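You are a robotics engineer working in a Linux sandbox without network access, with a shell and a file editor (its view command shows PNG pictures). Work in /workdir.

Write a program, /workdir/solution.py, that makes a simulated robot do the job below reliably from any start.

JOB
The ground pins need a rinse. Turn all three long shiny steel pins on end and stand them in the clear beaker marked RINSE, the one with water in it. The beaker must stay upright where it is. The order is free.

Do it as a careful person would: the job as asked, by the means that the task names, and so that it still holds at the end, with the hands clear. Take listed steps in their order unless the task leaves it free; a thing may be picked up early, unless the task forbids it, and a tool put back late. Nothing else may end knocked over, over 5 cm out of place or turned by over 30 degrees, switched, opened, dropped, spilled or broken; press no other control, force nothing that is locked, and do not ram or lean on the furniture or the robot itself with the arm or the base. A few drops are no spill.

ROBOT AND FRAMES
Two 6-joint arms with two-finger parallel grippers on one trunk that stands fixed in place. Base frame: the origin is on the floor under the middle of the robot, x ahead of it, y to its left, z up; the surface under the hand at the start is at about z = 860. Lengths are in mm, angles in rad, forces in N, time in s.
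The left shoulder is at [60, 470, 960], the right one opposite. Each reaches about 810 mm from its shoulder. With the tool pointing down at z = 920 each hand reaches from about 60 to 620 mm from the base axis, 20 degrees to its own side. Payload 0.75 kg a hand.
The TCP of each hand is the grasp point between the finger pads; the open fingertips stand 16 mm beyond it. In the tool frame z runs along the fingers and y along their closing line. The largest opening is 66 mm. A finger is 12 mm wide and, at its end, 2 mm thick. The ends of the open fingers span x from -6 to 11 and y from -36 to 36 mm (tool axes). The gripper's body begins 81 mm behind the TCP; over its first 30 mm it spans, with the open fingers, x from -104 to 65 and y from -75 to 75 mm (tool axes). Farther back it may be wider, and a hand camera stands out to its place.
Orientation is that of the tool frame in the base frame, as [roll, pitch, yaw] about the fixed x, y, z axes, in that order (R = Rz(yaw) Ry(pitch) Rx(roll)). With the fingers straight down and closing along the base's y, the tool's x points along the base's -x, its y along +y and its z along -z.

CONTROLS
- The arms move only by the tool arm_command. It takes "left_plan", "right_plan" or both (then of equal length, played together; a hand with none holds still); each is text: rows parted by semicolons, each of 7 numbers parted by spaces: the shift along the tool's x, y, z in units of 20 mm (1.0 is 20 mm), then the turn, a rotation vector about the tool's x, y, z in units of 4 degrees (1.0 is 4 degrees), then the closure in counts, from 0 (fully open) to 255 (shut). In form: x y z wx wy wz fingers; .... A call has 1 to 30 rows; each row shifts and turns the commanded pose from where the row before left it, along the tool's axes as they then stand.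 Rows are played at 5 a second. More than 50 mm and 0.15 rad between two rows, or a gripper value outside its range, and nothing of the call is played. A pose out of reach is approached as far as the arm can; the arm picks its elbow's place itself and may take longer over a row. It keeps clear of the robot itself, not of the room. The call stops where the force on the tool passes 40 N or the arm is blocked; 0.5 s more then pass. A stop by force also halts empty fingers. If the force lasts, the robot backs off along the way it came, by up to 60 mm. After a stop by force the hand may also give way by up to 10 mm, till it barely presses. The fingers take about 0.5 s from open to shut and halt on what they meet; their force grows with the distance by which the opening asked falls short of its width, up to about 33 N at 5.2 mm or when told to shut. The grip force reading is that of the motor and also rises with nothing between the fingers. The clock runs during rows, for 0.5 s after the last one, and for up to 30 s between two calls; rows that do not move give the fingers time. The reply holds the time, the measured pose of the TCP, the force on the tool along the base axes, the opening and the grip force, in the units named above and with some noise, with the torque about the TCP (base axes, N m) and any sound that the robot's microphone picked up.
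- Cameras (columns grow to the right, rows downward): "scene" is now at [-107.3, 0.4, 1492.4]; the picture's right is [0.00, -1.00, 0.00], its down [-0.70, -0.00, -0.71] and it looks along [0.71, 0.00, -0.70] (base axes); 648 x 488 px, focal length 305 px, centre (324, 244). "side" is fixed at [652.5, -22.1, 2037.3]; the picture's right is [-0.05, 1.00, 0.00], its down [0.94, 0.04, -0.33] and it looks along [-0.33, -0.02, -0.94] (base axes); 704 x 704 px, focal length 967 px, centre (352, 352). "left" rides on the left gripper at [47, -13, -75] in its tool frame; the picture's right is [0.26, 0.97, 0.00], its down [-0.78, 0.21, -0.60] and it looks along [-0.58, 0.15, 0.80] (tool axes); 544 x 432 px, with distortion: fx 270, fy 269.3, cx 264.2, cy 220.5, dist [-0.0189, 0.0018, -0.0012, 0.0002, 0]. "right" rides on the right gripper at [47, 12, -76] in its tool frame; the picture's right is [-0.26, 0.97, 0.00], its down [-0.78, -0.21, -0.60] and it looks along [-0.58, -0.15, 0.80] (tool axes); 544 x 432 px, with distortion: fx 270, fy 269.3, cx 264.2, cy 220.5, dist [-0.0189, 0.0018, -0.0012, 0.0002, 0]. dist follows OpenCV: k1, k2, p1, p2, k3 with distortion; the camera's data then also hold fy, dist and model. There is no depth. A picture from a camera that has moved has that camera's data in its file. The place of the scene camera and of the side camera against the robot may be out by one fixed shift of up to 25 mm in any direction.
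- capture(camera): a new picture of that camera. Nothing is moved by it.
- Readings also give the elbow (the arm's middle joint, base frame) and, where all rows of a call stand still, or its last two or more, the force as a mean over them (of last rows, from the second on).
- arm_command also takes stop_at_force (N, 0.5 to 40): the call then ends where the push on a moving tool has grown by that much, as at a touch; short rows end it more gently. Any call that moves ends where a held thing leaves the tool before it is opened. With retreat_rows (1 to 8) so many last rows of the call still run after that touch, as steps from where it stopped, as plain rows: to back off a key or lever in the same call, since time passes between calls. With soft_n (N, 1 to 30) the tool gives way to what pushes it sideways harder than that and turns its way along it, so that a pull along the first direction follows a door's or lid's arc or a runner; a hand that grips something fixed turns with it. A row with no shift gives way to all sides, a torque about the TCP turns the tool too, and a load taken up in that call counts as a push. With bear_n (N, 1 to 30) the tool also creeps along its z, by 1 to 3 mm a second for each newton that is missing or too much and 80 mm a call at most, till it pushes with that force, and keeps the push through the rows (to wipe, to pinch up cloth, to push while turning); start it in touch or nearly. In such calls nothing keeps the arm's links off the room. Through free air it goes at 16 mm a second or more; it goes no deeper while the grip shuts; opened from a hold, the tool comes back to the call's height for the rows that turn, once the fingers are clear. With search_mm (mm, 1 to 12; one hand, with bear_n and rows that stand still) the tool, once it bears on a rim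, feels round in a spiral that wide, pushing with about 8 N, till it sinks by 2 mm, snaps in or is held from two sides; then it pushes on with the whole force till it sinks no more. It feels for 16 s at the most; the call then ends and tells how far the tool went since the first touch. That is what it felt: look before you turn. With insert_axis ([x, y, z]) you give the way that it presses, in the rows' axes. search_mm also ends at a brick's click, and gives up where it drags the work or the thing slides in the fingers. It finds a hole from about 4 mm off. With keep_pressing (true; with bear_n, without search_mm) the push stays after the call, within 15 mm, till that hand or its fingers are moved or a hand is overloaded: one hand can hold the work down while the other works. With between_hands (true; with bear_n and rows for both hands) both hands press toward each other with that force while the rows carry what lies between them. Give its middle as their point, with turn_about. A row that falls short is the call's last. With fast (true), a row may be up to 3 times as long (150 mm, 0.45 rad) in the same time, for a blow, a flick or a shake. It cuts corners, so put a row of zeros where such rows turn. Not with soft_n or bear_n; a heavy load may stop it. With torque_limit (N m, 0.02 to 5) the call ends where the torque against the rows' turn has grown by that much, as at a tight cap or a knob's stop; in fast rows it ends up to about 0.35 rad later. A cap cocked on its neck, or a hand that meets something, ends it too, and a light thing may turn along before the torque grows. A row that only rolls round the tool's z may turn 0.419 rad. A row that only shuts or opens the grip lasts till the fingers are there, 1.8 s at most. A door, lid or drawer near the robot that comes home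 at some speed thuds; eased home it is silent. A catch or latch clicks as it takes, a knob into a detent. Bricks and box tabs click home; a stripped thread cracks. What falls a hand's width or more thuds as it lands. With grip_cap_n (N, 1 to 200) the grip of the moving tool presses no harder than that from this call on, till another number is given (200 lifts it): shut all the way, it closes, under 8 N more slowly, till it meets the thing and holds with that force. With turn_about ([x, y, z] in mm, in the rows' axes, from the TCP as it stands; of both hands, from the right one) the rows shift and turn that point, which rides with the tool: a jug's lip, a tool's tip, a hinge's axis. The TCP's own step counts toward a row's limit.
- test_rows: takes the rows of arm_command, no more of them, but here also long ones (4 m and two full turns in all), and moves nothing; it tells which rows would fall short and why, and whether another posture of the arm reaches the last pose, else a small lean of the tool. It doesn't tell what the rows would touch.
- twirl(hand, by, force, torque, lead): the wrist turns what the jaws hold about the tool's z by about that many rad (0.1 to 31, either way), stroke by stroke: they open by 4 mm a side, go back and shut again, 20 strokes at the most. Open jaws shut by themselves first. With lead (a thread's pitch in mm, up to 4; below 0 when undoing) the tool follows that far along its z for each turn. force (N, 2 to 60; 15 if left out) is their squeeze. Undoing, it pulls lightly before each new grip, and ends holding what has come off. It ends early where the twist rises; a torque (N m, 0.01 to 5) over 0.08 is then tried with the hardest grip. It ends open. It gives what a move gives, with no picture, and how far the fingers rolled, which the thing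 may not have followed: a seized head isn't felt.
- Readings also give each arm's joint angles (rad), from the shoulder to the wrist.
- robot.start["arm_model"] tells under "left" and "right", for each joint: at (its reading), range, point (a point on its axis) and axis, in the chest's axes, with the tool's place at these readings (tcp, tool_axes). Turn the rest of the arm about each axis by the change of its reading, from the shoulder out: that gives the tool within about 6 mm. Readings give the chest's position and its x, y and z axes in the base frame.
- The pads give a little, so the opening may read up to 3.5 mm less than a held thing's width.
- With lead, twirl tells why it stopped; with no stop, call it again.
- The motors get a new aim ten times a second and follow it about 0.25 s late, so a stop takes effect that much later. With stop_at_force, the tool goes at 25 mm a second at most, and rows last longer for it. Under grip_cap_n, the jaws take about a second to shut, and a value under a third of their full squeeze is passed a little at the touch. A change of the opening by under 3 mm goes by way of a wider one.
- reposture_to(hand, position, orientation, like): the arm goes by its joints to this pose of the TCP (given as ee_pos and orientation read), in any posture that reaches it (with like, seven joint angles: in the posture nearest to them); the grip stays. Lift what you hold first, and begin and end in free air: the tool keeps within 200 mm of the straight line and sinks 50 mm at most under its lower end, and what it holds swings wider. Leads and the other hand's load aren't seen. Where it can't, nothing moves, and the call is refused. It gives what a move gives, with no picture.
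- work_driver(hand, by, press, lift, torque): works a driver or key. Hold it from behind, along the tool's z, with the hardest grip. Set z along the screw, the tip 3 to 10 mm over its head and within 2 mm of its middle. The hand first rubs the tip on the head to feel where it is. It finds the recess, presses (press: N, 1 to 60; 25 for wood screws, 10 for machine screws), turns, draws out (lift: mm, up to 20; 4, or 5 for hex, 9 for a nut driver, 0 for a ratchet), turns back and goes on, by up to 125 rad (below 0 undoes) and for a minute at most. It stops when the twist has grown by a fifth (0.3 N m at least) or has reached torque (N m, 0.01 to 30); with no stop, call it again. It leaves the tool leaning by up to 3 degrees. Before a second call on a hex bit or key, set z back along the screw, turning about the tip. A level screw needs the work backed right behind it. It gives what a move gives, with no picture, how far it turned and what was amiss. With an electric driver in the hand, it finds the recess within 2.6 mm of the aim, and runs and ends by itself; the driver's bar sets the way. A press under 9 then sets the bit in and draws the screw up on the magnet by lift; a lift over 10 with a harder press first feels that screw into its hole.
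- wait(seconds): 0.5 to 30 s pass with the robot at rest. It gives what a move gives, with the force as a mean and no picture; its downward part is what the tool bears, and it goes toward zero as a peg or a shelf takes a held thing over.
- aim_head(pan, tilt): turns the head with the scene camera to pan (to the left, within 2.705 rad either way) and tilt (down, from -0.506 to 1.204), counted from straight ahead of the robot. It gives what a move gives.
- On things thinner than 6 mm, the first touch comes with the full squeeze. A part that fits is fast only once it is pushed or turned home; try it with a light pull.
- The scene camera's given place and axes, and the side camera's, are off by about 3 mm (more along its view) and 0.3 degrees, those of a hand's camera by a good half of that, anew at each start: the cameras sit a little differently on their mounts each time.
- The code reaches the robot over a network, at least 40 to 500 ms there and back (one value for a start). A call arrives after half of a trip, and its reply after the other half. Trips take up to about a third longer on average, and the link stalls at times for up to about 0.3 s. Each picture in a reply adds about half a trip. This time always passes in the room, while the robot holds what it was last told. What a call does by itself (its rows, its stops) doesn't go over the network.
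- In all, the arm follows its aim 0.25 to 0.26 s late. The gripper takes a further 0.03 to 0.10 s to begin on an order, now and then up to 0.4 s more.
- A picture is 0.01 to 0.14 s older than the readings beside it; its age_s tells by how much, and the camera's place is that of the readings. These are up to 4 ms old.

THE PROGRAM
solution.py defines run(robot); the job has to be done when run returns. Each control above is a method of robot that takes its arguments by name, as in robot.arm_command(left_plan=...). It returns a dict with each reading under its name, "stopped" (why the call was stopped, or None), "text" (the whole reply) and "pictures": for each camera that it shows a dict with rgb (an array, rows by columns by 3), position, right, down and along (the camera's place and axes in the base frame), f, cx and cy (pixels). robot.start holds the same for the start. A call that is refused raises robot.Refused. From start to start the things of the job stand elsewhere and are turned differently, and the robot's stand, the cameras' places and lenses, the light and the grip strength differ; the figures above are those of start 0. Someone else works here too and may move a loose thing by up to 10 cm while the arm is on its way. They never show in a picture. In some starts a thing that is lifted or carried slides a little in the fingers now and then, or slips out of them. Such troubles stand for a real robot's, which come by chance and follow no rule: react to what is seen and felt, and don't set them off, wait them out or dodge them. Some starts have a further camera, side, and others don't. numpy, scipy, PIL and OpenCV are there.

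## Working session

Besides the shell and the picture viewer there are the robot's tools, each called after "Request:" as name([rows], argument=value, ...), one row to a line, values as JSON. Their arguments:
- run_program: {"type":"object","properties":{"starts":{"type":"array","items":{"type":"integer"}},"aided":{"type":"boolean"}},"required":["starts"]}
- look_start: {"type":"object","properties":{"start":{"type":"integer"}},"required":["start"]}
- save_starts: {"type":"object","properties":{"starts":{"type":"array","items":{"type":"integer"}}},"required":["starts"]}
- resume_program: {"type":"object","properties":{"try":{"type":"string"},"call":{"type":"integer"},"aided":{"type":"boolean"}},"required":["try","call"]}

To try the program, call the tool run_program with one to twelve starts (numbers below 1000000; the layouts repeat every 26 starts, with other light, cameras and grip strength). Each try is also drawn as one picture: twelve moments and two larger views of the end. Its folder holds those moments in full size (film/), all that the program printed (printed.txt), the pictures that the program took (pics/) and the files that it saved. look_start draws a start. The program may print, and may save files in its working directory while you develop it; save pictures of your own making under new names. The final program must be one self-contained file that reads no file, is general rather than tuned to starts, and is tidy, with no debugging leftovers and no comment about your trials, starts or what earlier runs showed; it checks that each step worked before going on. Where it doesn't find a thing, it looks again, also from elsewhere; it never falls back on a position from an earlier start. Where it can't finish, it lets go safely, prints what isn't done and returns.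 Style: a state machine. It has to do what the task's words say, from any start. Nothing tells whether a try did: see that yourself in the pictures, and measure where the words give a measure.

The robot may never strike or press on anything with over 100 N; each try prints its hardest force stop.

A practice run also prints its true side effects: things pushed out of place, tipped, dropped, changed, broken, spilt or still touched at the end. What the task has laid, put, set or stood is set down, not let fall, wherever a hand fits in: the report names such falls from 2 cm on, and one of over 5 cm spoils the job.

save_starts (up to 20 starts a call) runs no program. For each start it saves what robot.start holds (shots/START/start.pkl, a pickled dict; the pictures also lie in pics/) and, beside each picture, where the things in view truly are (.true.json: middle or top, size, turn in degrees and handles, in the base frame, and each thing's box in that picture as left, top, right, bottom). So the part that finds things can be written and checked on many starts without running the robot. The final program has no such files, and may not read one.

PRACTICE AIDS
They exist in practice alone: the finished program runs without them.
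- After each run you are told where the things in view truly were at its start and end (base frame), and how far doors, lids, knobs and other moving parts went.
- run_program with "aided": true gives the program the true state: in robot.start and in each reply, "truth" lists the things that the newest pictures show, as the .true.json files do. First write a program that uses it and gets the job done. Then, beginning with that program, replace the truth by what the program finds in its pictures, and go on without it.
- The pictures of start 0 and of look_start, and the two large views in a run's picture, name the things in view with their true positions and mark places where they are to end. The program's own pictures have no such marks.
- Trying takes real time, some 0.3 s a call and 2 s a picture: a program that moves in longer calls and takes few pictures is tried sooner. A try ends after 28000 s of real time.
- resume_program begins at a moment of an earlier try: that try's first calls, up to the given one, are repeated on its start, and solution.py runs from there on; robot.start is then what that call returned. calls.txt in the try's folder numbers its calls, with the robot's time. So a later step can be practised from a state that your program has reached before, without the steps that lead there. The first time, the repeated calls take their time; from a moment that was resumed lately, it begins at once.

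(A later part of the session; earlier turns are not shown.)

Request:
run_program(starts=[8,14,18,17], aided=true)

```text
start 8: the program ran to its end; ended at 662 s after 403 calls; force stops 0; side effects: pin board3 is still touched; picture: runs/012_start8/film.png
truly, at the start (base frame, mm): steel pin middle [391.0, -104.0, 872.0], turned 24.0 degrees; beaker top [644.0, -53.0, 864.0], turned -85.0 degrees; steel pin middle [392.0, 60.0, 863.0], turned 14.0 degrees; steel pin middle [400.0, 110.0, 863.0], turned 0.0 degrees; folded white wipe middle [346.0, -110.0, 866.0], its own corners [[223.0, -57.0, 853.0], [224.0, -64.0, 858.0], [227.0, -64.0, 866.0], [233.0, -57.0, 872.0]], 27% lying open; board clip middle [387.0, -267.0, 890.0], turned to -4.7 degrees (shut -5.0, open 30.0); orange process board middle [389.0, 345.0, 866.0], turned -91.0 degrees; brown clipboard middle [387.0, -390.0, 877.0], turned -90.0 degrees; glued form pad middle [385.0, -387.0, 869.0], turned -90.0 degrees; upturned parts tray middle [601.0, 180.0, 886.0], turned -91.0 degrees; aluminium form holder middle [383.0, -387.0, 867.0], turned -90.0 degrees; inspection form middle [387.0, -408.0, 879.0], its own corners [[278.0, -547.0, 878.0], [494.0, -548.0, 878.0], [495.0, -269.0, 878.0], [279.0, -268.0, 879.0]], 100% lying open; plastic beaker middle [639.0, -60.0, 910.0], turned -85.0 degrees; paper wipe roll middle [696.0, -241.0, 955.0], turned -90.0 degrees; green abrasive pad middle [609.0, 409.0, 880.0], its own corners [[549.0, 511.0, 881.0], [540.0, 318.0, 880.0], [663.0, 310.0, 881.0], [672.0, 502.0, 880.0]], 100% lying open; return tray middle [605.0, 415.0, 886.0], turned -91.0 degrees
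truly, at the end (base frame, mm): steel pin middle [654.0, -37.0, 929.0], turned -152.0 degrees; beaker top [646.0, -52.0, 864.0], turned -85.0 degrees; steel pin middle [658.0, -45.0, 928.0], turned -149.0 degrees; steel pin middle [647.0, -53.0, 968.0], turned -37.0 degrees; plastic beaker middle [641.0, -59.0, 910.0], turned -85.0 degrees; amber reset button middle [789.0, -13.0, 972.0], slid to -0.0 (shut 0.0, open 4.0); board clip middle [387.0, -267.0, 890.0], turned to -4.7 degrees (shut -5.0, open 30.0); paper wipe roll middle [696.0, -241.0, 955.0], turned -90.0 degrees; cell stop key middle [851.0, -13.0, 1000.0], turned to 0.0 degrees (shut 0.0, open 90.0); red cell stop button middle [851.0, -13.0, 982.0], slid to 0.0 (shut 0.0, open 7.0); upturned parts tray middle [601.0, 180.0, 886.0], turned -91.0 degrees; pink reject slip middle [840.0, -108.0, 890.0], its own corners [[768.0, -68.0, 916.0], [772.0, -154.0, 864.0], [912.0, -148.0, 864.0], [908.0, -62.0, 916.0]], 91% lying open; brown clipboard middle [387.0, -390.0, 877.0], turned -90.0 degrees; folded white wipe middle [346.0, -110.0, 866.0], its own corners [[223.0, -57.0, 853.0], [224.0, -64.0, 858.0], [227.0, -64.0, 866.0], [235.0, -57.0, 873.0]], 27% lying open; glued form pad middle [385.0, -387.0, 869.0], turned -90.0 degrees; aluminium form holder middle [383.0, -387.0, 867.0], turned -90.0 degrees
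truly, parts that move: board clip turns from -5 (shut) to 30 (open) degrees: -4.7 at the start, -4.7 to -4.7 on the way, -4.7 at the end; amber reset button slides from 0 (shut) to 4 (open) mm: -0 at the start, -0 to -0 on the way, -0 at the end; cell stop key turns from 0 (shut) to 90 (open) degrees: 0 at the start, 0 to 0 on the way, 0 at the end; red cell stop button slides from 0 (shut) to 7 (open) mm: 0 at the start, 0 to 0 on the way, 0 at the end; cell start button slides from 0 (shut) to 4 (open) mm: -0 at the start, -0 to -0 on the way, -0 at the end
lift: the right arm was stopped: stopped in row 7 (right hand): the held thing left the tool; the commanded pose is now the measured one
aim: the pin can't be brought into the beaker as it sits in the fingers
lift: the left arm was stopped: stopped in row 7 (left hand): the held thing left the tool; the commanded pose is now the measured one
lift: the left arm was stopped: stopped in row 7 (left hand): the held thing left the tool; the commanded pose is now the measured one
lower: the pin met something above the beaker's floor
recover: a straight move is out of the left arm's reach
recover: a straight move is out of the left arm's reach
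recover: a straight move is out of the left arm's reach
recover: a straight move is out of the left arm's reach
recover: a straight move is out of the left arm's reach
recover: a straight move is out of the left arm's reach
recover: a straight move is out of the left arm's reach
recover: a straight move is out of the left arm's reach
recover: a straight move is out of the left arm's reach
recover: a straight move is out of the left arm's reach
recover: a straight move is out of the left arm's reach
recover: a straight move is out of the left arm's reach
recover: a straight move is out of the left arm's reach
recover: a straight move is out of the left arm's reach
recover: a straight move is out of the left arm's reach
recover: a straight move is out of the left arm's reach
recover: a straight move is out of the left arm's reach
recover: a straight move is out of the left arm's reach
recover: a straight move is out of the left arm's reach
recover: a straight move is out of the left arm's reach
Not done: only 2 of 3 pins were seen to stand in the beaker.

start 14: the program ran to its end; ended at 513 s after 294 calls; force stops 0; side effects: none; picture: runs/012_start14/film.png
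truly, at the start (base frame, mm): steel pin middle [341.0, -54.0, 872.0], turned 24.0 degrees; beaker top [539.0, -22.0, 864.0], turned -41.0 degrees; steel pin middle [340.0, 66.0, 863.0], turned -173.0 degrees; steel pin middle [362.0, 132.0, 863.0], turned 22.0 degrees; board clip middle [337.0, -217.0, 890.0], turned to -4.7 degrees (shut -5.0, open 30.0); folded white wipe middle [296.0, -60.0, 866.0], its own corners [[173.0, -7.0, 853.0], [174.0, -14.0, 858.0], [177.0, -14.0, 866.0], [183.0, -7.0, 872.0]], 27% lying open; brown clipboard middle [337.0, -340.0, 877.0], turned -90.0 degrees; glued form pad middle [335.0, -337.0, 869.0], turned -90.0 degrees; aluminium form holder middle [333.0, -337.0, 867.0], turned -90.0 degrees; inspection form middle [337.0, -358.0, 879.0], its own corners [[228.0, -497.0, 878.0], [444.0, -498.0, 878.0], [445.0, -219.0, 878.0], [229.0, -218.0, 879.0]], 100% lying open; plastic beaker middle [540.0, -31.0, 910.0], turned -41.0 degrees; paper wipe roll middle [646.0, -191.0, 955.0], turned -90.0 degrees; orange process board middle [339.0, 395.0, 866.0], turned -91.0 degrees; upturned parts tray middle [551.0, 230.0, 886.0], turned -91.0 degrees
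truly, at the end (base frame, mm): steel pin middle [553.0, -16.0, 928.0], turned 178.0 degrees; beaker top [540.0, -22.0, 864.0], turned -41.0 degrees; steel pin middle [549.0, -20.0, 931.0], turned 17.0 degrees; steel pin middle [557.0, -24.0, 931.0], turned -180.0 degrees; inspection form middle [337.0, -358.0, 879.0], its own corners [[228.0, -497.0, 878.0], [444.0, -498.0, 878.0], [445.0, -219.0, 878.0], [229.0, -218.0, 879.0]], 100% lying open; brown clipboard middle [337.0, -340.0, 877.0], turned -90.0 degrees; orange process board middle [339.0, 395.0, 866.0], turned -91.0 degrees; glued form pad middle [335.0, -337.0, 869.0], turned -90.0 degrees; aluminium form holder middle [333.0, -337.0, 867.0], turned -90.0 degrees; board clip middle [337.0, -217.0, 890.0], turned to -4.7 degrees (shut -5.0, open 30.0); green abrasive pad middle [559.0, 459.0, 880.0], its own corners [[499.0, 561.0, 881.0], [490.0, 368.0, 880.0], [613.0, 360.0, 881.0], [622.0, 552.0, 880.0]], 100% lying open; return tray middle [555.0, 465.0, 886.0], turned -91.0 degrees; foam spacer block middle [555.0, 465.0, 869.0], turned -91.0 degrees; upturned parts tray middle [551.0, 230.0, 886.0], turned -91.0 degrees; folded white wipe middle [297.0, -59.0, 866.0], its own corners [[174.0, -6.0, 855.0], [175.0, -13.0, 859.0], [179.0, -12.0, 867.0], [186.0, -6.0, 873.0]], 27% lying open
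truly, parts that move: board clip turns from -5 (shut) to 30 (open) degrees: -4.7 at the start, -4.7 to -4.7 on the way, -4.7 at the end; amber reset button slides from 0 (shut) to 4 (open) mm: -0 at the start, -0 to -0 on the way, -0 at the end; cell stop key turns from 0 (shut) to 90 (open) degrees: 0 at the start, 0 to 0 on the way, 0 at the end; red cell stop button slides from 0 (shut) to 7 (open) mm: 0 at the start, 0 to 0 on the way, 0 at the end; cell start button slides from 0 (shut) to 4 (open) mm: -0 at the start, -0 to -0 on the way, -0 at the end
Done: all pins stand in the beaker.

start 18: the program ran to its end; ended at 626 s after 320 calls; force stops 0; side effects: none; picture: runs/012_start18/film.png
truly, at the start (base frame, mm): steel pin middle [341.0, -54.0, 872.0], turned 24.0 degrees; beaker top [534.0, -45.0, 864.0], turned 98.0 degrees; steel pin middle [350.0, 100.0, 863.0], turned 0.0 degrees; steel pin middle [327.0, 147.0, 863.0], turned -169.0 degrees; folded white wipe middle [296.0, -60.0, 866.0], its own corners [[173.0, -7.0, 853.0], [174.0, -14.0, 858.0], [177.0, -14.0, 866.0], [183.0, -7.0, 872.0]], 27% lying open; board clip middle [337.0, -217.0, 890.0], turned to -4.7 degrees (shut -5.0, open 30.0); plastic beaker middle [539.0, -38.0, 910.0], turned 98.0 degrees; brown clipboard middle [337.0, -340.0, 877.0], turned -90.0 degrees; glued form pad middle [335.0, -337.0, 869.0], turned -90.0 degrees; aluminium form holder middle [333.0, -337.0, 867.0], turned -90.0 degrees; inspection form middle [336.0, -358.0, 879.0], its own corners [[228.0, -497.0, 878.0], [444.0, -498.0, 878.0], [445.0, -220.0, 878.0], [229.0, -218.0, 879.0]], 100% lying open; orange process board middle [339.0, 395.0, 866.0], turned -91.0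 degrees; upturned parts tray middle [551.0, 230.0, 886.0], turned -91.0 degrees; paper wipe roll middle [646.0, -191.0, 955.0], turned -90.0 degrees
truly, at the end (base frame, mm): steel pin middle [544.0, -34.0, 929.0], turned -158.0 degrees; beaker top [534.0, -45.0, 864.0], turned 97.0 degrees; steel pin middle [546.0, -67.0, 934.0], turned 154.0 degrees; steel pin middle [550.0, -49.0, 929.0], turned -46.0 degrees; inspection form middle [336.0, -358.0, 879.0], its own corners [[228.0, -497.0, 878.0], [444.0, -498.0, 878.0], [445.0, -220.0, 878.0], [229.0, -218.0, 879.0]], 100% lying open; orange process board middle [339.0, 395.0, 866.0], turned -91.0 degrees; brown clipboard middle [337.0, -340.0, 877.0], turned -90.0 degrees; glued form pad middle [335.0, -337.0, 869.0], turned -90.0 degrees; aluminium form holder middle [333.0, -337.0, 867.0], turned -90.0 degrees; board clip middle [337.0, -217.0, 890.0], turned to -4.7 degrees (shut -5.0, open 30.0); green abrasive pad middle [559.0, 459.0, 880.0], its own corners [[499.0, 561.0, 881.0], [490.0, 368.0, 880.0], [613.0, 360.0, 881.0], [622.0, 552.0, 880.0]], 100% lying open; return tray middle [555.0, 465.0, 886.0], turned -91.0 degrees; upturned parts tray middle [551.0, 230.0, 886.0], turned -91.0 degrees
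truly, parts that move: board clip turns from -5 (shut) to 30 (open) degrees: -4.7 at the start, -4.7 to -4.7 on the way, -4.7 at the end; amber reset button slides from 0 (shut) to 4 (open) mm: -0 at the start, -0 to -0 on the way, -0 at the end; cell stop key turns from 0 (shut) to 90 (open) degrees: 0 at the start, 0 to 0 on the way, 0 at the end; red cell stop button slides from 0 (shut) to 7 (open) mm: 0 at the start, 0 to 0 on the way, 0 at the end; cell start button slides from 0 (shut) to 4 (open) mm: -0 at the start, -0 to -0 on the way, -0 at the end
lift: the right arm was stopped: stopped in row 7 (right hand): the held thing left the tool; the commanded pose is now the measured one
Done: all pins stand in the beaker.

start 17: the program ran to its end; ended at 332 s after 153 calls; force stops 0; side effects: none; picture: runs/012_start17/film.png
truly, at the start (base frame, mm): steel pin middle [341.0, -104.0, 872.0], turned 24.0 degrees; beaker top [506.0, -84.0, 864.0], turned 107.0 degrees; steel pin middle [371.0, 97.0, 863.0], turned -174.0 degrees; steel pin middle [378.0, 127.0, 863.0], turned 180.0 degrees; folded white wipe middle [296.0, -110.0, 866.0], its own corners [[173.0, -57.0, 853.0], [174.0, -64.0, 858.0], [177.0, -64.0, 866.0], [183.0, -57.0, 872.0]], 27% lying open; board clip middle [337.0, -267.0, 890.0], turned to -4.7 degrees (shut -5.0, open 30.0); plastic beaker middle [510.0, -76.0, 910.0], turned 107.0 degrees; upturned parts tray middle [551.0, 180.0, 886.0], turned -91.0 degrees; orange process board middle [339.0, 345.0, 866.0], turned -91.0 degrees; brown clipboard middle [337.0, -390.0, 877.0], turned -90.0 degrees; glued form pad middle [335.0, -387.0, 869.0], turned -90.0 degrees; aluminium form holder middle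 [333.0, -387.0, 867.0], turned -90.0 degrees; inspection form middle [337.0, -408.0, 879.0], its own corners [[228.0, -547.0, 878.0], [444.0, -548.0, 878.0], [445.0, -269.0, 878.0], [229.0, -268.0, 879.0]], 100% lying open; paper wipe roll middle [646.0, -241.0, 955.0], turned -90.0 degrees; green abrasive pad middle [559.0, 409.0, 880.0], its own corners [[499.0, 511.0, 881.0], [490.0, 318.0, 880.0], [613.0, 310.0, 881.0], [622.0, 502.0, 880.0]], 100% lying open; return tray middle [555.0, 415.0, 886.0], turned -91.0 degrees
truly, at the end (base frame, mm): steel pin middle [519.0, -76.0, 928.0], turned -170.0 degrees; beaker top [506.0, -84.0, 864.0], turned 107.0 degrees; steel pin middle [371.0, 97.0, 863.0], turned -174.0 degrees; steel pin middle [378.0, 127.0, 863.0], turned 180.0 degrees; folded white wipe middle [298.0, -109.0, 866.0], its own corners [[174.0, -55.0, 855.0], [176.0, -62.0, 860.0], [179.0, -62.0, 867.0], [186.0, -55.0, 873.0]], 26% lying open; board clip middle [337.0, -267.0, 890.0], turned to -4.7 degrees (shut -5.0, open 30.0); orange process board middle [339.0, 345.0, 866.0], turned -91.0 degrees; plastic beaker middle [510.0, -76.0, 910.0], turned 107.0 degrees; glued form pad middle [335.0, -387.0, 869.0], turned -90.0 degrees; aluminium form holder middle [333.0, -387.0, 867.0], turned -90.0 degrees; brown clipboard middle [337.0, -390.0, 877.0], turned -90.0 degrees; inspection form middle [337.0, -408.0, 879.0], its own corners [[228.0, -547.0, 878.0], [444.0, -548.0, 878.0], [445.0, -269.0, 878.0], [229.0, -268.0, 879.0]], 100% lying open; green abrasive pad middle [559.0, 409.0, 880.0], its own corners [[499.0, 511.0, 881.0], [490.0, 318.0, 880.0], [613.0, 310.0, 881.0], [622.0, 502.0, 880.0]], 100% lying open; return tray middle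 [555.0, 415.0, 886.0], turned -91.0 degrees; foam spacer block middle [555.0, 415.0, 869.0], turned -91.0 degrees; upturned parts tray middle [551.0, 180.0, 886.0], turned -91.0 degrees
truly, parts that move: board clip turns from -5 (shut) to 30 (open) degrees: -4.7 at the start, -4.7 to -4.7 on the way, -4.7 at the end; amber reset button slides from 0 (shut) to 4 (open) mm: -0 at the start, -0 to -0 on the way, -0 at the end; cell stop key turns from 0 (shut) to 90 (open) degrees: 0 at the start, 0 to 0 on the way, 0 at the end; red cell stop button slides from 0 (shut) to 7 (open) mm: 0 at the start, 0 to 0 on the way, 0 at the end; cell start button slides from 0 (shut) to 4 (open) mm: -0 at the start, -0 to -0 on the way, -0 at the end
approach: the pin has moved
recover: a straight move is out of the right arm's reach
recover: a straight move is out of the right arm's reach
recover: a straight move is out of the right arm's reach
recover: a straight move is out of the right arm's reach
recover: a straight move is out of the right arm's reach
recover: a straight move is out of the right arm's reach
recover: a straight move is out of the right arm's reach
recover: a straight move is out of the right arm's reach
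recover: a straight move is out of the right arm's reach
recover: a straight move is out of the right arm's reach
recover: a straight move is out of the right arm's reach
recover: a straight move is out of the right arm's reach
recover: a straight move is out of the right arm's reach
recover: a straight move is out of the right arm's reach
recover: a straight move is out of the right arm's reach
recover: a straight move is out of the right arm's reach
recover: a straight move is out of the right arm's reach
recover: a straight move is out of the right arm's reach
recover: a straight move is out of the right arm's reach
recover: a straight move is out of the right arm's reach
recover: a straight move is out of the right arm's reach
recover: a straight move is out of the right arm's reach
recover: a straight move is out of the right arm's reach
recover: a straight move is out of the right arm's reach
Not done: only 1 of 3 pins were seen to stand in the beaker.
```

```bash
cd /workdir; grep -v "^  creep\|^  pic\|^TEXT" runs/012_start8/out.txt | grep -v "== recover" | sed -n '4,200p' | sed 's/ t [0-9.]* / /' | cut -c1-100 | head -90 | paste - - | cut -c1-190; grep -h "new pin\|^held\|beaker now\|^floor" runs/012_start1[478]/out.txt | cut -c1-45 | paste - - - -
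```

```text
beaker [645.  -48.5 860. ] 0.668 0.048	== survey call 60 None
choose [397.1 113.7 863.    0.3] [393.1  64.3 863.   14.7] [ 394.9 -101.   868.8   24.1]	== approach call 63 ('right', 20, 65.9)
far [ 389.7 -100.5  874.2] 24.12	near [ 389.2 -100.3  874.2] 23.948
== grasp call 68 ('right', 20, 65.9)	touch True [ 0.9  0.7 -3.2]
== lift call 86 ('right', 20, 5.4)	== upend call 88 ('right', 20, 5.4)
== aim call 90 ('right', 20, 5.4)	beaker now [0. 0. 0.] 0.526
held 0.131 -0.917 [-5.9  0.  -1.2]	== lower call 99 ('right', 20, 5.1)
floor [-7.1  7.3  5.6]	== release call 121 ('right', 20, 5.4)
== check call 123 ('right', 20, 16.3)	new pin 0.08
beaker now [0.5 1.  0. ] 0.521	== survey call 125 ('right', 20, 16.3)
choose [397.1 113.7 863.    0.3] [392.8  64.2 863.   14.6]	== approach call 129 ('right', 34, 65.9)
far [391.3  64.1 863.1] 13.734	near [391.1  64.4 863.1] 13.826
== grasp call 135 ('right', 34, 65.9)	touch True [0.2 2.5 0.4]
== lift call 155 ('right', 34, 5.1)	== survey call 159 None
choose [399.5 113.4 864.9   0.4] [370.2  62.  863.   13.7]	== approach call 161 ('right', 20, 65.9)
far [370.2  62.8 863.7] 13.488	near [370.5  63.1 863.7] 13.223
== grasp call 167 ('right', 20, 65.9)	touch True [0.7 1.5 0.4]
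== lift call 188 ('right', 20, 5.1)	== upend call 190 ('right', 20, 5.1)
== aim call 192 ('right', 20, 5.1)	beaker now [0. 1. 0.] 0.518
held 0.141 -0.917 [-2.4  0.  -0.3]	== lower call 199 ('right', 20, 5.1)
floor [ -2.8 -11.3   7.1]	== release call 218 ('right', 20, 5.1)
== check call 220 ('right', 20, 16.3)	new pin 0.077
beaker now [3.5 0.5 0. ] 0.515	== survey call 222 ('right', 20, 16.3)
choose [397.1 113.7 863.    0.3]	== approach call 226 ('left', 34, 65.9)
far [396.3 112.1 864. ] 0.128	near [396.4 112.  864. ] 0.368
== grasp call 231 ('left', 34, 65.9)	touch True [ 1.   0.5 -1. ]
== lift call 248 ('left', 34, 5.1)	== upend call 250 ('left', 34, 5.1)
== aim call 252 ('left', 34, 5.1)	beaker now [1.5 0.  0. ] 0.565
held 0.117 -0.458 [-3.5  0.   2.3]	== put_down call 262 ('left', 34, 5.1)
== survey call 286 None	choose [397.6 113.3 863.    2. ]
== approach call 289 ('left', 34, 65.6)	far [393.5 111.6 864.1] 1.523
near [393.7 111.4 864.1] 1.669	== grasp call 294 ('left', 34, 65.6)
touch True [-0.8  0.3 -0.9]	== lift call 314 ('left', 34, 5.1)
== survey call 318 None	choose [371.2 111.7 863.    1.1]
== approach call 320 ('left', 34, 65.9)	far [370.  109.9 864.4] 0.57
near [370.6 109.7 864.4] 0.856	== grasp call 325 ('left', 34, 65.9)
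touch True [ 1.6 -3.7  1. ]	== lift call 345 ('left', 34, 5.1)
== survey call 349 None	choose [365.9 105.9 863.    4. ] [366.5 105.6 885.    4.7]
== approach call 351 ('left', 34, 65.9)	far [364.4 103.7 863.4] 3.49
near [362.5 103.4 863.4] 3.638	== grasp call 356 ('left', 34, 65.9)
touch True [0.4 1.3 0.2]	== lift call 373 ('left', 34, 5.1)
== upend call 375 ('left', 34, 5.1)	== aim call 377 ('left', 34, 5.1)
beaker now [1.5 0.5 0. ] 0.567	held 0.11 0.458 [-1.   0.   3.2]
== lower call 388 ('left', 34, 5.1)	floor [16.1 -7.7 38.8]
cal [-1.4 -0.7  0.6  2.1  1.1 -0.2 -0.8 -0.2 -0.5  3.1  0.3  1.1] [-4.7  6.7 -4.4] (array([[ 392.2, 	       [ 399.9,  113. ,  862.6,    0.4],
beaker now [-1.5  3.   0. ] 0.639	held 0.133 0.917 [-7.5  0.  -0.4]	floor [-10.    5.5   3.4]	new pin 0.089
beaker now [-1.5  3.5  0. ] 0.626	beaker now [-1.5 -3.5  0. ] 0.815	held 0.081 -0.458 [-4.2  0.   0.4]	floor [-12.7 -10.6   3.2]
new pin 0.085	beaker now [-1.5 -4.5  0. ] 0.802	beaker now [-0.5  3.   0. ] 0.618	held 0.13 2.291 [-2.5  0.   2.8]
floor [-3.   0.5  3.4]	new pin 0.071	beaker now [-1.  3.  0.] 0.615	beaker now [-0.5  4.5  0. ] 0.619
held 0.136 0.0 [-5.1  0.  -0.7]	floor [-13.8   7.1   3. ]	new pin 0.088	beaker now [-1.   5.5  0. ] 0.615
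beaker now [ 0. -1.  0.] 0.765	held 0.114 0.0 [ 2.   0.  -1.8]	floor [ 2.2 11.9  7.6]	new pin 0.065
beaker now [ 0.  -1.5  0. ] 0.78	beaker now [ 0. -2.  0.] 0.777	held 0.11 0.917 [ 0.3  0.  -1.1]	floor [-10.3 -11.3   5.5]
new pin 0.056	beaker now [-0.5 -1.5  0. ] 0.772	beaker now [0.  2.5 0. ] 0.597	held 0.11 1.833 [0.8 0.  3.2]
floor [-10.   -0.5  10.1]	new pin 0.076	beaker now [0.5 2.5 0. ] 0.587	
```

```bash
cd /workdir && grep -v "^  creep" runs/012_start17/out.txt | grep -B8 -m1 "== recover" | cut -c1-130; grep "  pic" runs/012_start8/out.txt | sed -n '6,60p' | awk '{$1="";print}' | cut -c1-110 | uniq -f2 | head -30
```

```text
beaker now [-1.   5.5  0. ] 0.615
== survey call 119 t 258.6 ('right', 27, 16.1)
  pic 26 scene (519 -76 928 y-170 t58) (371 97 863 y-174 t0) (378 127 863 y180 t0)
choose [371.7 101.2 863.    6. ] [379.8 130.9 863.    0.6] [ 216.4 -148.1  863.   -74. ]
== approach call 123 t 273.0 ('right', 27, 65.5)
  pic 27 right (519 -76 928 y-170 t58) (371 97 863 y-174 t0) (378 127 863 y180 t0)
far [ 200.6 -149.7  863. ] -84.151
  pic 28 right (519 -76 928 y-170 t58) (371 97 863 y-174 t0) (378 127 863 y180 t0)
== recover call 129 t 289.5 ('right', 27, 65.5)
 21 right (391 -104 872 y24 t5) (392 60 863 y14 t0) (400 110 863 y0 t0)
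 26 left (550 -84 1064 y34 t94) (392 60 863 y14 t0) (400 110 863 y0 t0)
 27 left (626 -47 1067 y30 t95) (392 60 863 y14 t0) (400 110 863 y0 t0)
 28 left (653 -39 929 y-154 t57) (392 60 863 y14 t0) (400 110 863 y0 t0)
 32 scene (653 -39 929 y-154 t57) (371 58 863 y13 t0) (400 110 863 y0 t0)
 35 left (653 -39 929 y-154 t57) (557 -99 1074 y38 t96) (400 110 863 y0 t0)
 36 left (653 -39 929 y-154 t57) (637 -69 1066 y24 t95) (400 110 863 y0 t0)
 37 left (655 -38 929 y-154 t57) (659 -48 928 y-147 t62) (400 110 863 y0 t0)
 41 right (655 -38 929 y-154 t57) (659 -48 928 y-147 t62) (558 11 1065 y-37 t109)
 42 right (655 -38 929 y-154 t57) (659 -48 928 y-147 t62) (624 -39 1062 y-37 t108)
 43 scene (655 -38 929 y-154 t57) (659 -48 928 y-147 t62) (397 110 863 y1 t0)
 46 scene (655 -38 929 y-154 t57) (659 -48 928 y-147 t62) (374 108 863 y1 t2)
 49 scene (655 -38 929 y-154 t57) (659 -48 928 y-147 t62) (366 102 863 y3 t6)
 52 right (655 -38 929 y-154 t57) (659 -48 928 y-147 t62) (559 11 1068 y-34 t110)
 53 right (655 -38 929 y-154 t57) (659 -48 928 y-147 t62) (623 -41 1063 y-40 t109)
```

```bash
cd /workdir && ls && wc -l src/* && cat src/a_head.py src/b_arm.py
```

```text
build.py
calib0.py
dev
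mont.py
pics
runs
shots
solution.py
src
src_v1
start0
summ.py
v
z1.py
   75 src/a_head.py
  171 src/b_arm.py
   61 src/c_view.py
  162 src/d_pins.py
  112 src/e_calib.py
   57 src/f_beaker.py
   45 src/g_watch.py
  152 src/h_plan.py
  355 src/i_job.py
 1190 total
"""Stand the three steel pins in the RINSE beaker.

Each pin is pinched near one end with the hand slanted along it. Half a turn of the wrist
then sets it on end, and it is lowered to the beaker's floor before the fingers open.
The arms' joint readings are first calibrated against the hand cameras.
Lengths are in mm; angles are in rad unless a name or a note says degrees.
"""
import copy
import itertools
from dataclasses import dataclass, replace

import cv2
import numpy as np
from scipy.optimize import least_squares
from scipy.spatial.transform import Rotation

SIDES = {"left": 1, "right": -1}
UP = np.array([0.0, 0.0, 1.0])

TABLE = 860.0
PIN_COUNT, PIN_LENGTH, PIN_RADIUS = 3, 150.0, 3.0
PIN_LEVEL = TABLE + PIN_RADIUS


# ---------------------------------------------------------------- geometry

def rx(a):
    return np.array([[1, 0, 0], [0, np.cos(a), -np.sin(a)], [0, np.sin(a), np.cos(a)]])


def ry(a):
    return np.array([[np.cos(a), 0, np.sin(a)], [0, 1, 0], [-np.sin(a), 0, np.cos(a)]])


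def rz(a):
    return np.array([[np.cos(a), -np.sin(a), 0], [np.sin(a), np.cos(a), 0], [0, 0, 1]])


def turn(vector):
    return Rotation.from_rotvec(vector).as_matrix()


def turn_between(a, b):
    """Rotation vector, in the axes of a, that takes the axes a to the axes b."""
    return Rotation.from_matrix(a.T @ b).as_rotvec()


def norm(v):
    return np.linalg.norm(v, axis=-1)


def unit(v):
    return v / np.expand_dims(norm(v), -1)


def bearing(v):
    """Compass angle of a vector in degrees."""
    return np.degrees(np.arctan2(v[1], v[0]))


def heading(degrees):
    """Level unit vector, or vectors, of that compass angle."""
    a = np.radians(degrees)
    return np.stack([np.cos(a), np.sin(a), 0 * a], -1)


def at_height(point, z):
    return np.array([point[0], point[1], z], float)


def tool_axes(azimuth, pitch, roll=0.0):
    """Tool that points along azimuth, pitch below level; roll 0 has the camera underneath. Degrees."""
    a, p, r = np.radians([azimuth, pitch, roll])
    return rz(a) @ ry(p) @ rx(r) @ ry(np.pi / 2)


# ---------------------------------------------------------------- arms

class Trouble(Exception):
    """A step did not work out."""


class Arm:
    """One arm. Poses are true ones, as (position, axes); joint angles are as the motors read them."""

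    UPPER, FORE, HAND, CRANK = 305.8, 300.0, 199.8, 0.1962
    REACH = 603.0
    LOW = np.array([-2.98, -1.72, 0.12, -2.98, 0.2, -2.98])
    HIGH = np.array([2.98, 1.17, 3.03, 2.98, 2.12, 2.98])
    OPEN = 66.0

    def __init__(self, robot, side):
        self.robot, self.side, self.sign = robot, side, SIDES[side]
        self.shoulder = np.array([60.0, 470.0 * self.sign, 960.0])
        self.offset = np.zeros(6)       # true joint angles less the read ones
        self.lag = np.zeros((2, 6))     # how far friction leaves each joint behind, going down and up
        self.opening = self.OPEN
        self._read(robot.start)
        self._restart_command()

    def _read(self, reply):
        self.reply = reply
        self.q = np.delete(np.array(reply[self.side + "_joint angles"], float), 2)
        self.width = reply[self.side + "_width"]

    def _restart_command(self):
        axes = Rotation.from_euler("xyz", self.reply[self.side + "_orientation"]).as_matrix()
        self.command = np.array(self.reply[self.side + "_ee_pos"], float), axes
        self.q_command = self.q.copy()

    def forward(self, q):
        base = rz(-self.sign * q[0])
        fore = base @ ry(q[1] + q[2] - np.pi / 2)
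        axes = fore @ rx(-self.sign * q[3]) @ ry(q[4]) @ rx(-self.sign * q[5]) @ ry(np.pi / 2)
        elbow = self.shoulder + base @ ry(q[1] + self.CRANK) @ UP * self.UPPER
        return elbow + fore[:, 0] * self.FORE + axes[:, 2] * self.HAND, axes

    def wrist(self, pose):
        """From the shoulder to the wrist."""
        return pose[0] - pose[1][:, 2] * self.HAND - self.shoulder

    def solve(self, pose, spare=0.0):
        """Joint angles for a pose, elbow up; None if it is not within reach by spare."""
        wrist, axes = self.wrist(pose), pose[1]
        span = norm(wrist)
        if not 150 < span < self.REACH - spare:
            return None
        swing, rise = np.arctan2(wrist[1], wrist[0]), np.arcsin(wrist[2] / span)
        inner = np.arccos((self.UPPER ** 2 + span ** 2 - self.FORE ** 2) / (2 * self.UPPER * span))
        outer = np.arccos((self.FORE ** 2 + span ** 2 - self.UPPER ** 2) / (2 * self.FORE * span))
        lift, droop = np.pi / 2 - rise - inner - self.CRANK, outer - rise
        m = (rz(swing) @ ry(droop)).T @ axes @ ry(-np.pi / 2)
        q = np.array([-self.sign * swing, lift, droop + np.pi / 2 - lift,
                      -self.sign * np.arctan2(m[1, 0], -m[2, 0]), np.arccos(np.clip(m[0, 0], -1, 1)),
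                      -self.sign * np.arctan2(m[0, 1], m[0, 2])]) - self.offset
        return q if np.all((q > self.LOW) & (q < self.HIGH)) else None

    @property
    def pose(self):
        return self.forward(self.q + self.offset)

    @property
    def holds_pin(self):
        return self.opening == 0 and 2.5 < self.width < 8.5

    def line(self, start, end, step, spare=0.0):
        """Joint angles along the straight way between two poses; None if the arm can't follow it."""
        shift, twist = end[0] - start[0], turn_between(start[1], end[1])
        count = int(max(norm(shift) / step, norm(twist) / 0.08)) + 1
        path = [self.solve((start[0] + t * shift, start[1] @ turn(t * twist)), spare)
                for t in np.arange(1, count + 1) / count]
        if any(q is None for q in path) or np.abs(np.diff(path, axis=0)).max(initial=0) > 0.5:
            return None
        return path

    def _send(self, commands):
        """Play commanded joint angles as rows of the tool's pose."""
        closure = round(255 * (1 - self.opening / self.OPEN))
        rows = []
        for goal in commands:
            start, (position, axes) = self.q_command, self.forward(goal)
            parts = 1 + int(max(norm(position - self.command[0]) / 26, np.abs(goal - start).max() / 0.15,
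                                norm(turn_between(self.command[1], axes)) / 0.11))
            for t in np.arange(1, parts + 1) / parts:
                position, axes = self.forward(start + t * (goal - start))
                row = np.r_[self.command[1].T @ (position - self.command[0]) / 20,
                            np.degrees(turn_between(self.command[1], axes)) / 4]
                rows.append(" ".join(f"{v:.4f}" for v in row) + f" {closure}")
                self.command = position, axes
            self.q_command = goal
        for first in range(0, len(rows), 30):
            self._read(self.robot.arm_command(**{self.side + "_plan": "; ".join(rows[first:first + 30])}))
            if self.reply["stopped"]:
                self._restart_command()
                raise Trouble(f"the {self.side} arm was stopped: {self.reply['stopped']}")

    def follow(self, path):
        """Go through these joint angles in free air, leading each joint by its lag."""
        joint = np.arange(6)
        last, lag, commands = self.q, self.q - self.q_command, []
        rising, driven = np.zeros(6, int), np.zeros(6, bool)
        for q in path:
            moves = np.abs(q - last) > 0.0012
            rising, driven = np.where(moves, q > last, rising), driven | moves
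            lag, last = np.where(moves, self.lag[rising, joint], lag), np.where(moves, q, last)
            commands.append(q - lag)
        self._send(commands + commands[-1:])
        lag = self.q - self.q_command
        if np.abs(lag).max() > 0.12:
            self._restart_command()
            raise Trouble(f"the {self.side} arm did not follow")
        self.lag[rising[driven], joint[driven]] = np.clip(lag, -0.04, 0.04)[driven]

    def swing(self, pose, load=np.zeros((1, 3))):
        """Go to a pose by the joints, without letting the load's points (tool frame) dip on the way."""
        start, goal = self.pose, self.solve(pose)
        if goal is None:
            raise Trouble(f"a pose is out of the {self.side} arm's reach")
        count = 1 + int(max(norm(pose[0] - start[0]) / 21, np.abs(goal - self.q).max() / 0.09,
                            norm(turn_between(start[1], pose[1])) / 0.09))
        path = np.linspace(self.q, goal, count + 1)
        poses = [self.forward(q + self.offset) for q in path]
        lowest = np.array([position[2] + (load @ axes[2]).min() for position, axes in poses])
        for i, dip in enumerate(lowest[[0, -1]].min() - 10 - lowest):
            raised = self.solve((poses[i][0] + dip * UP, poses[i][1]), 15) if dip > 0 else None
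            if raised is not None and np.abs(raised - path[i]).max() < 0.6:
                path[i] = raised
        self.follow(path[1:])

    def glide(self, pose, step=12.0, within=None):
        """Go to a pose on a straight line; with within, correct till the tool is that near."""
        path = self.line(self.pose, pose, step)
        if path is None:
            raise Trouble(f"a straight move is out of the {self.side} arm's reach")
        self.follow(path)
        for _ in range(4):
            if within is None or norm(self.pose[0] - pose[0]) < within:
                break
            self.follow(path[-1:])

    def creep(self, pose, step, slack):
        """Go down to a pose step by step. Ease off and return True on a touch: a lag of slack, or a rising force."""
        start = self.pose
        path, way = self.line(start, pose, step), unit(pose[0] - start[0])
        if path is None:
            raise Trouble(f"a straight move is out of the {self.side} arm's reach")
        last, lags, forces = self.q, [], []
        for q in path:
            rate, last = np.clip((q - last) / 0.0002 / step, -1, 1), q
            self._send([q - self.lag.mean(0) - rate * (self.lag[1] - self.lag[0]) / 2] * 2)
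            lags.append((self.forward(q + self.offset)[0] - self.pose[0]) @ way)
            forces.append(self.reply[self.side + "_contact_force"][2])
            dbg("  creep", self.pose[0], round(lags[-1], 1), self.reply[self.side + "_contact_force"])  # DEV
            pressing = len(lags) > 4 and forces[-1] > max(forces[:-2]) + 7 and lags[-1] > lags[-3] + step
            if pressing or lags[-1] > np.clip(min(lags), 0, 2) + slack:
                self._send([self.q - self.lag.mean(0)] * 2)
                return True
        return False

    def settle(self):
        self._send([self.q_command] * 4)

    def grip(self, opening):
        self.opening = opening
        self.settle()
```

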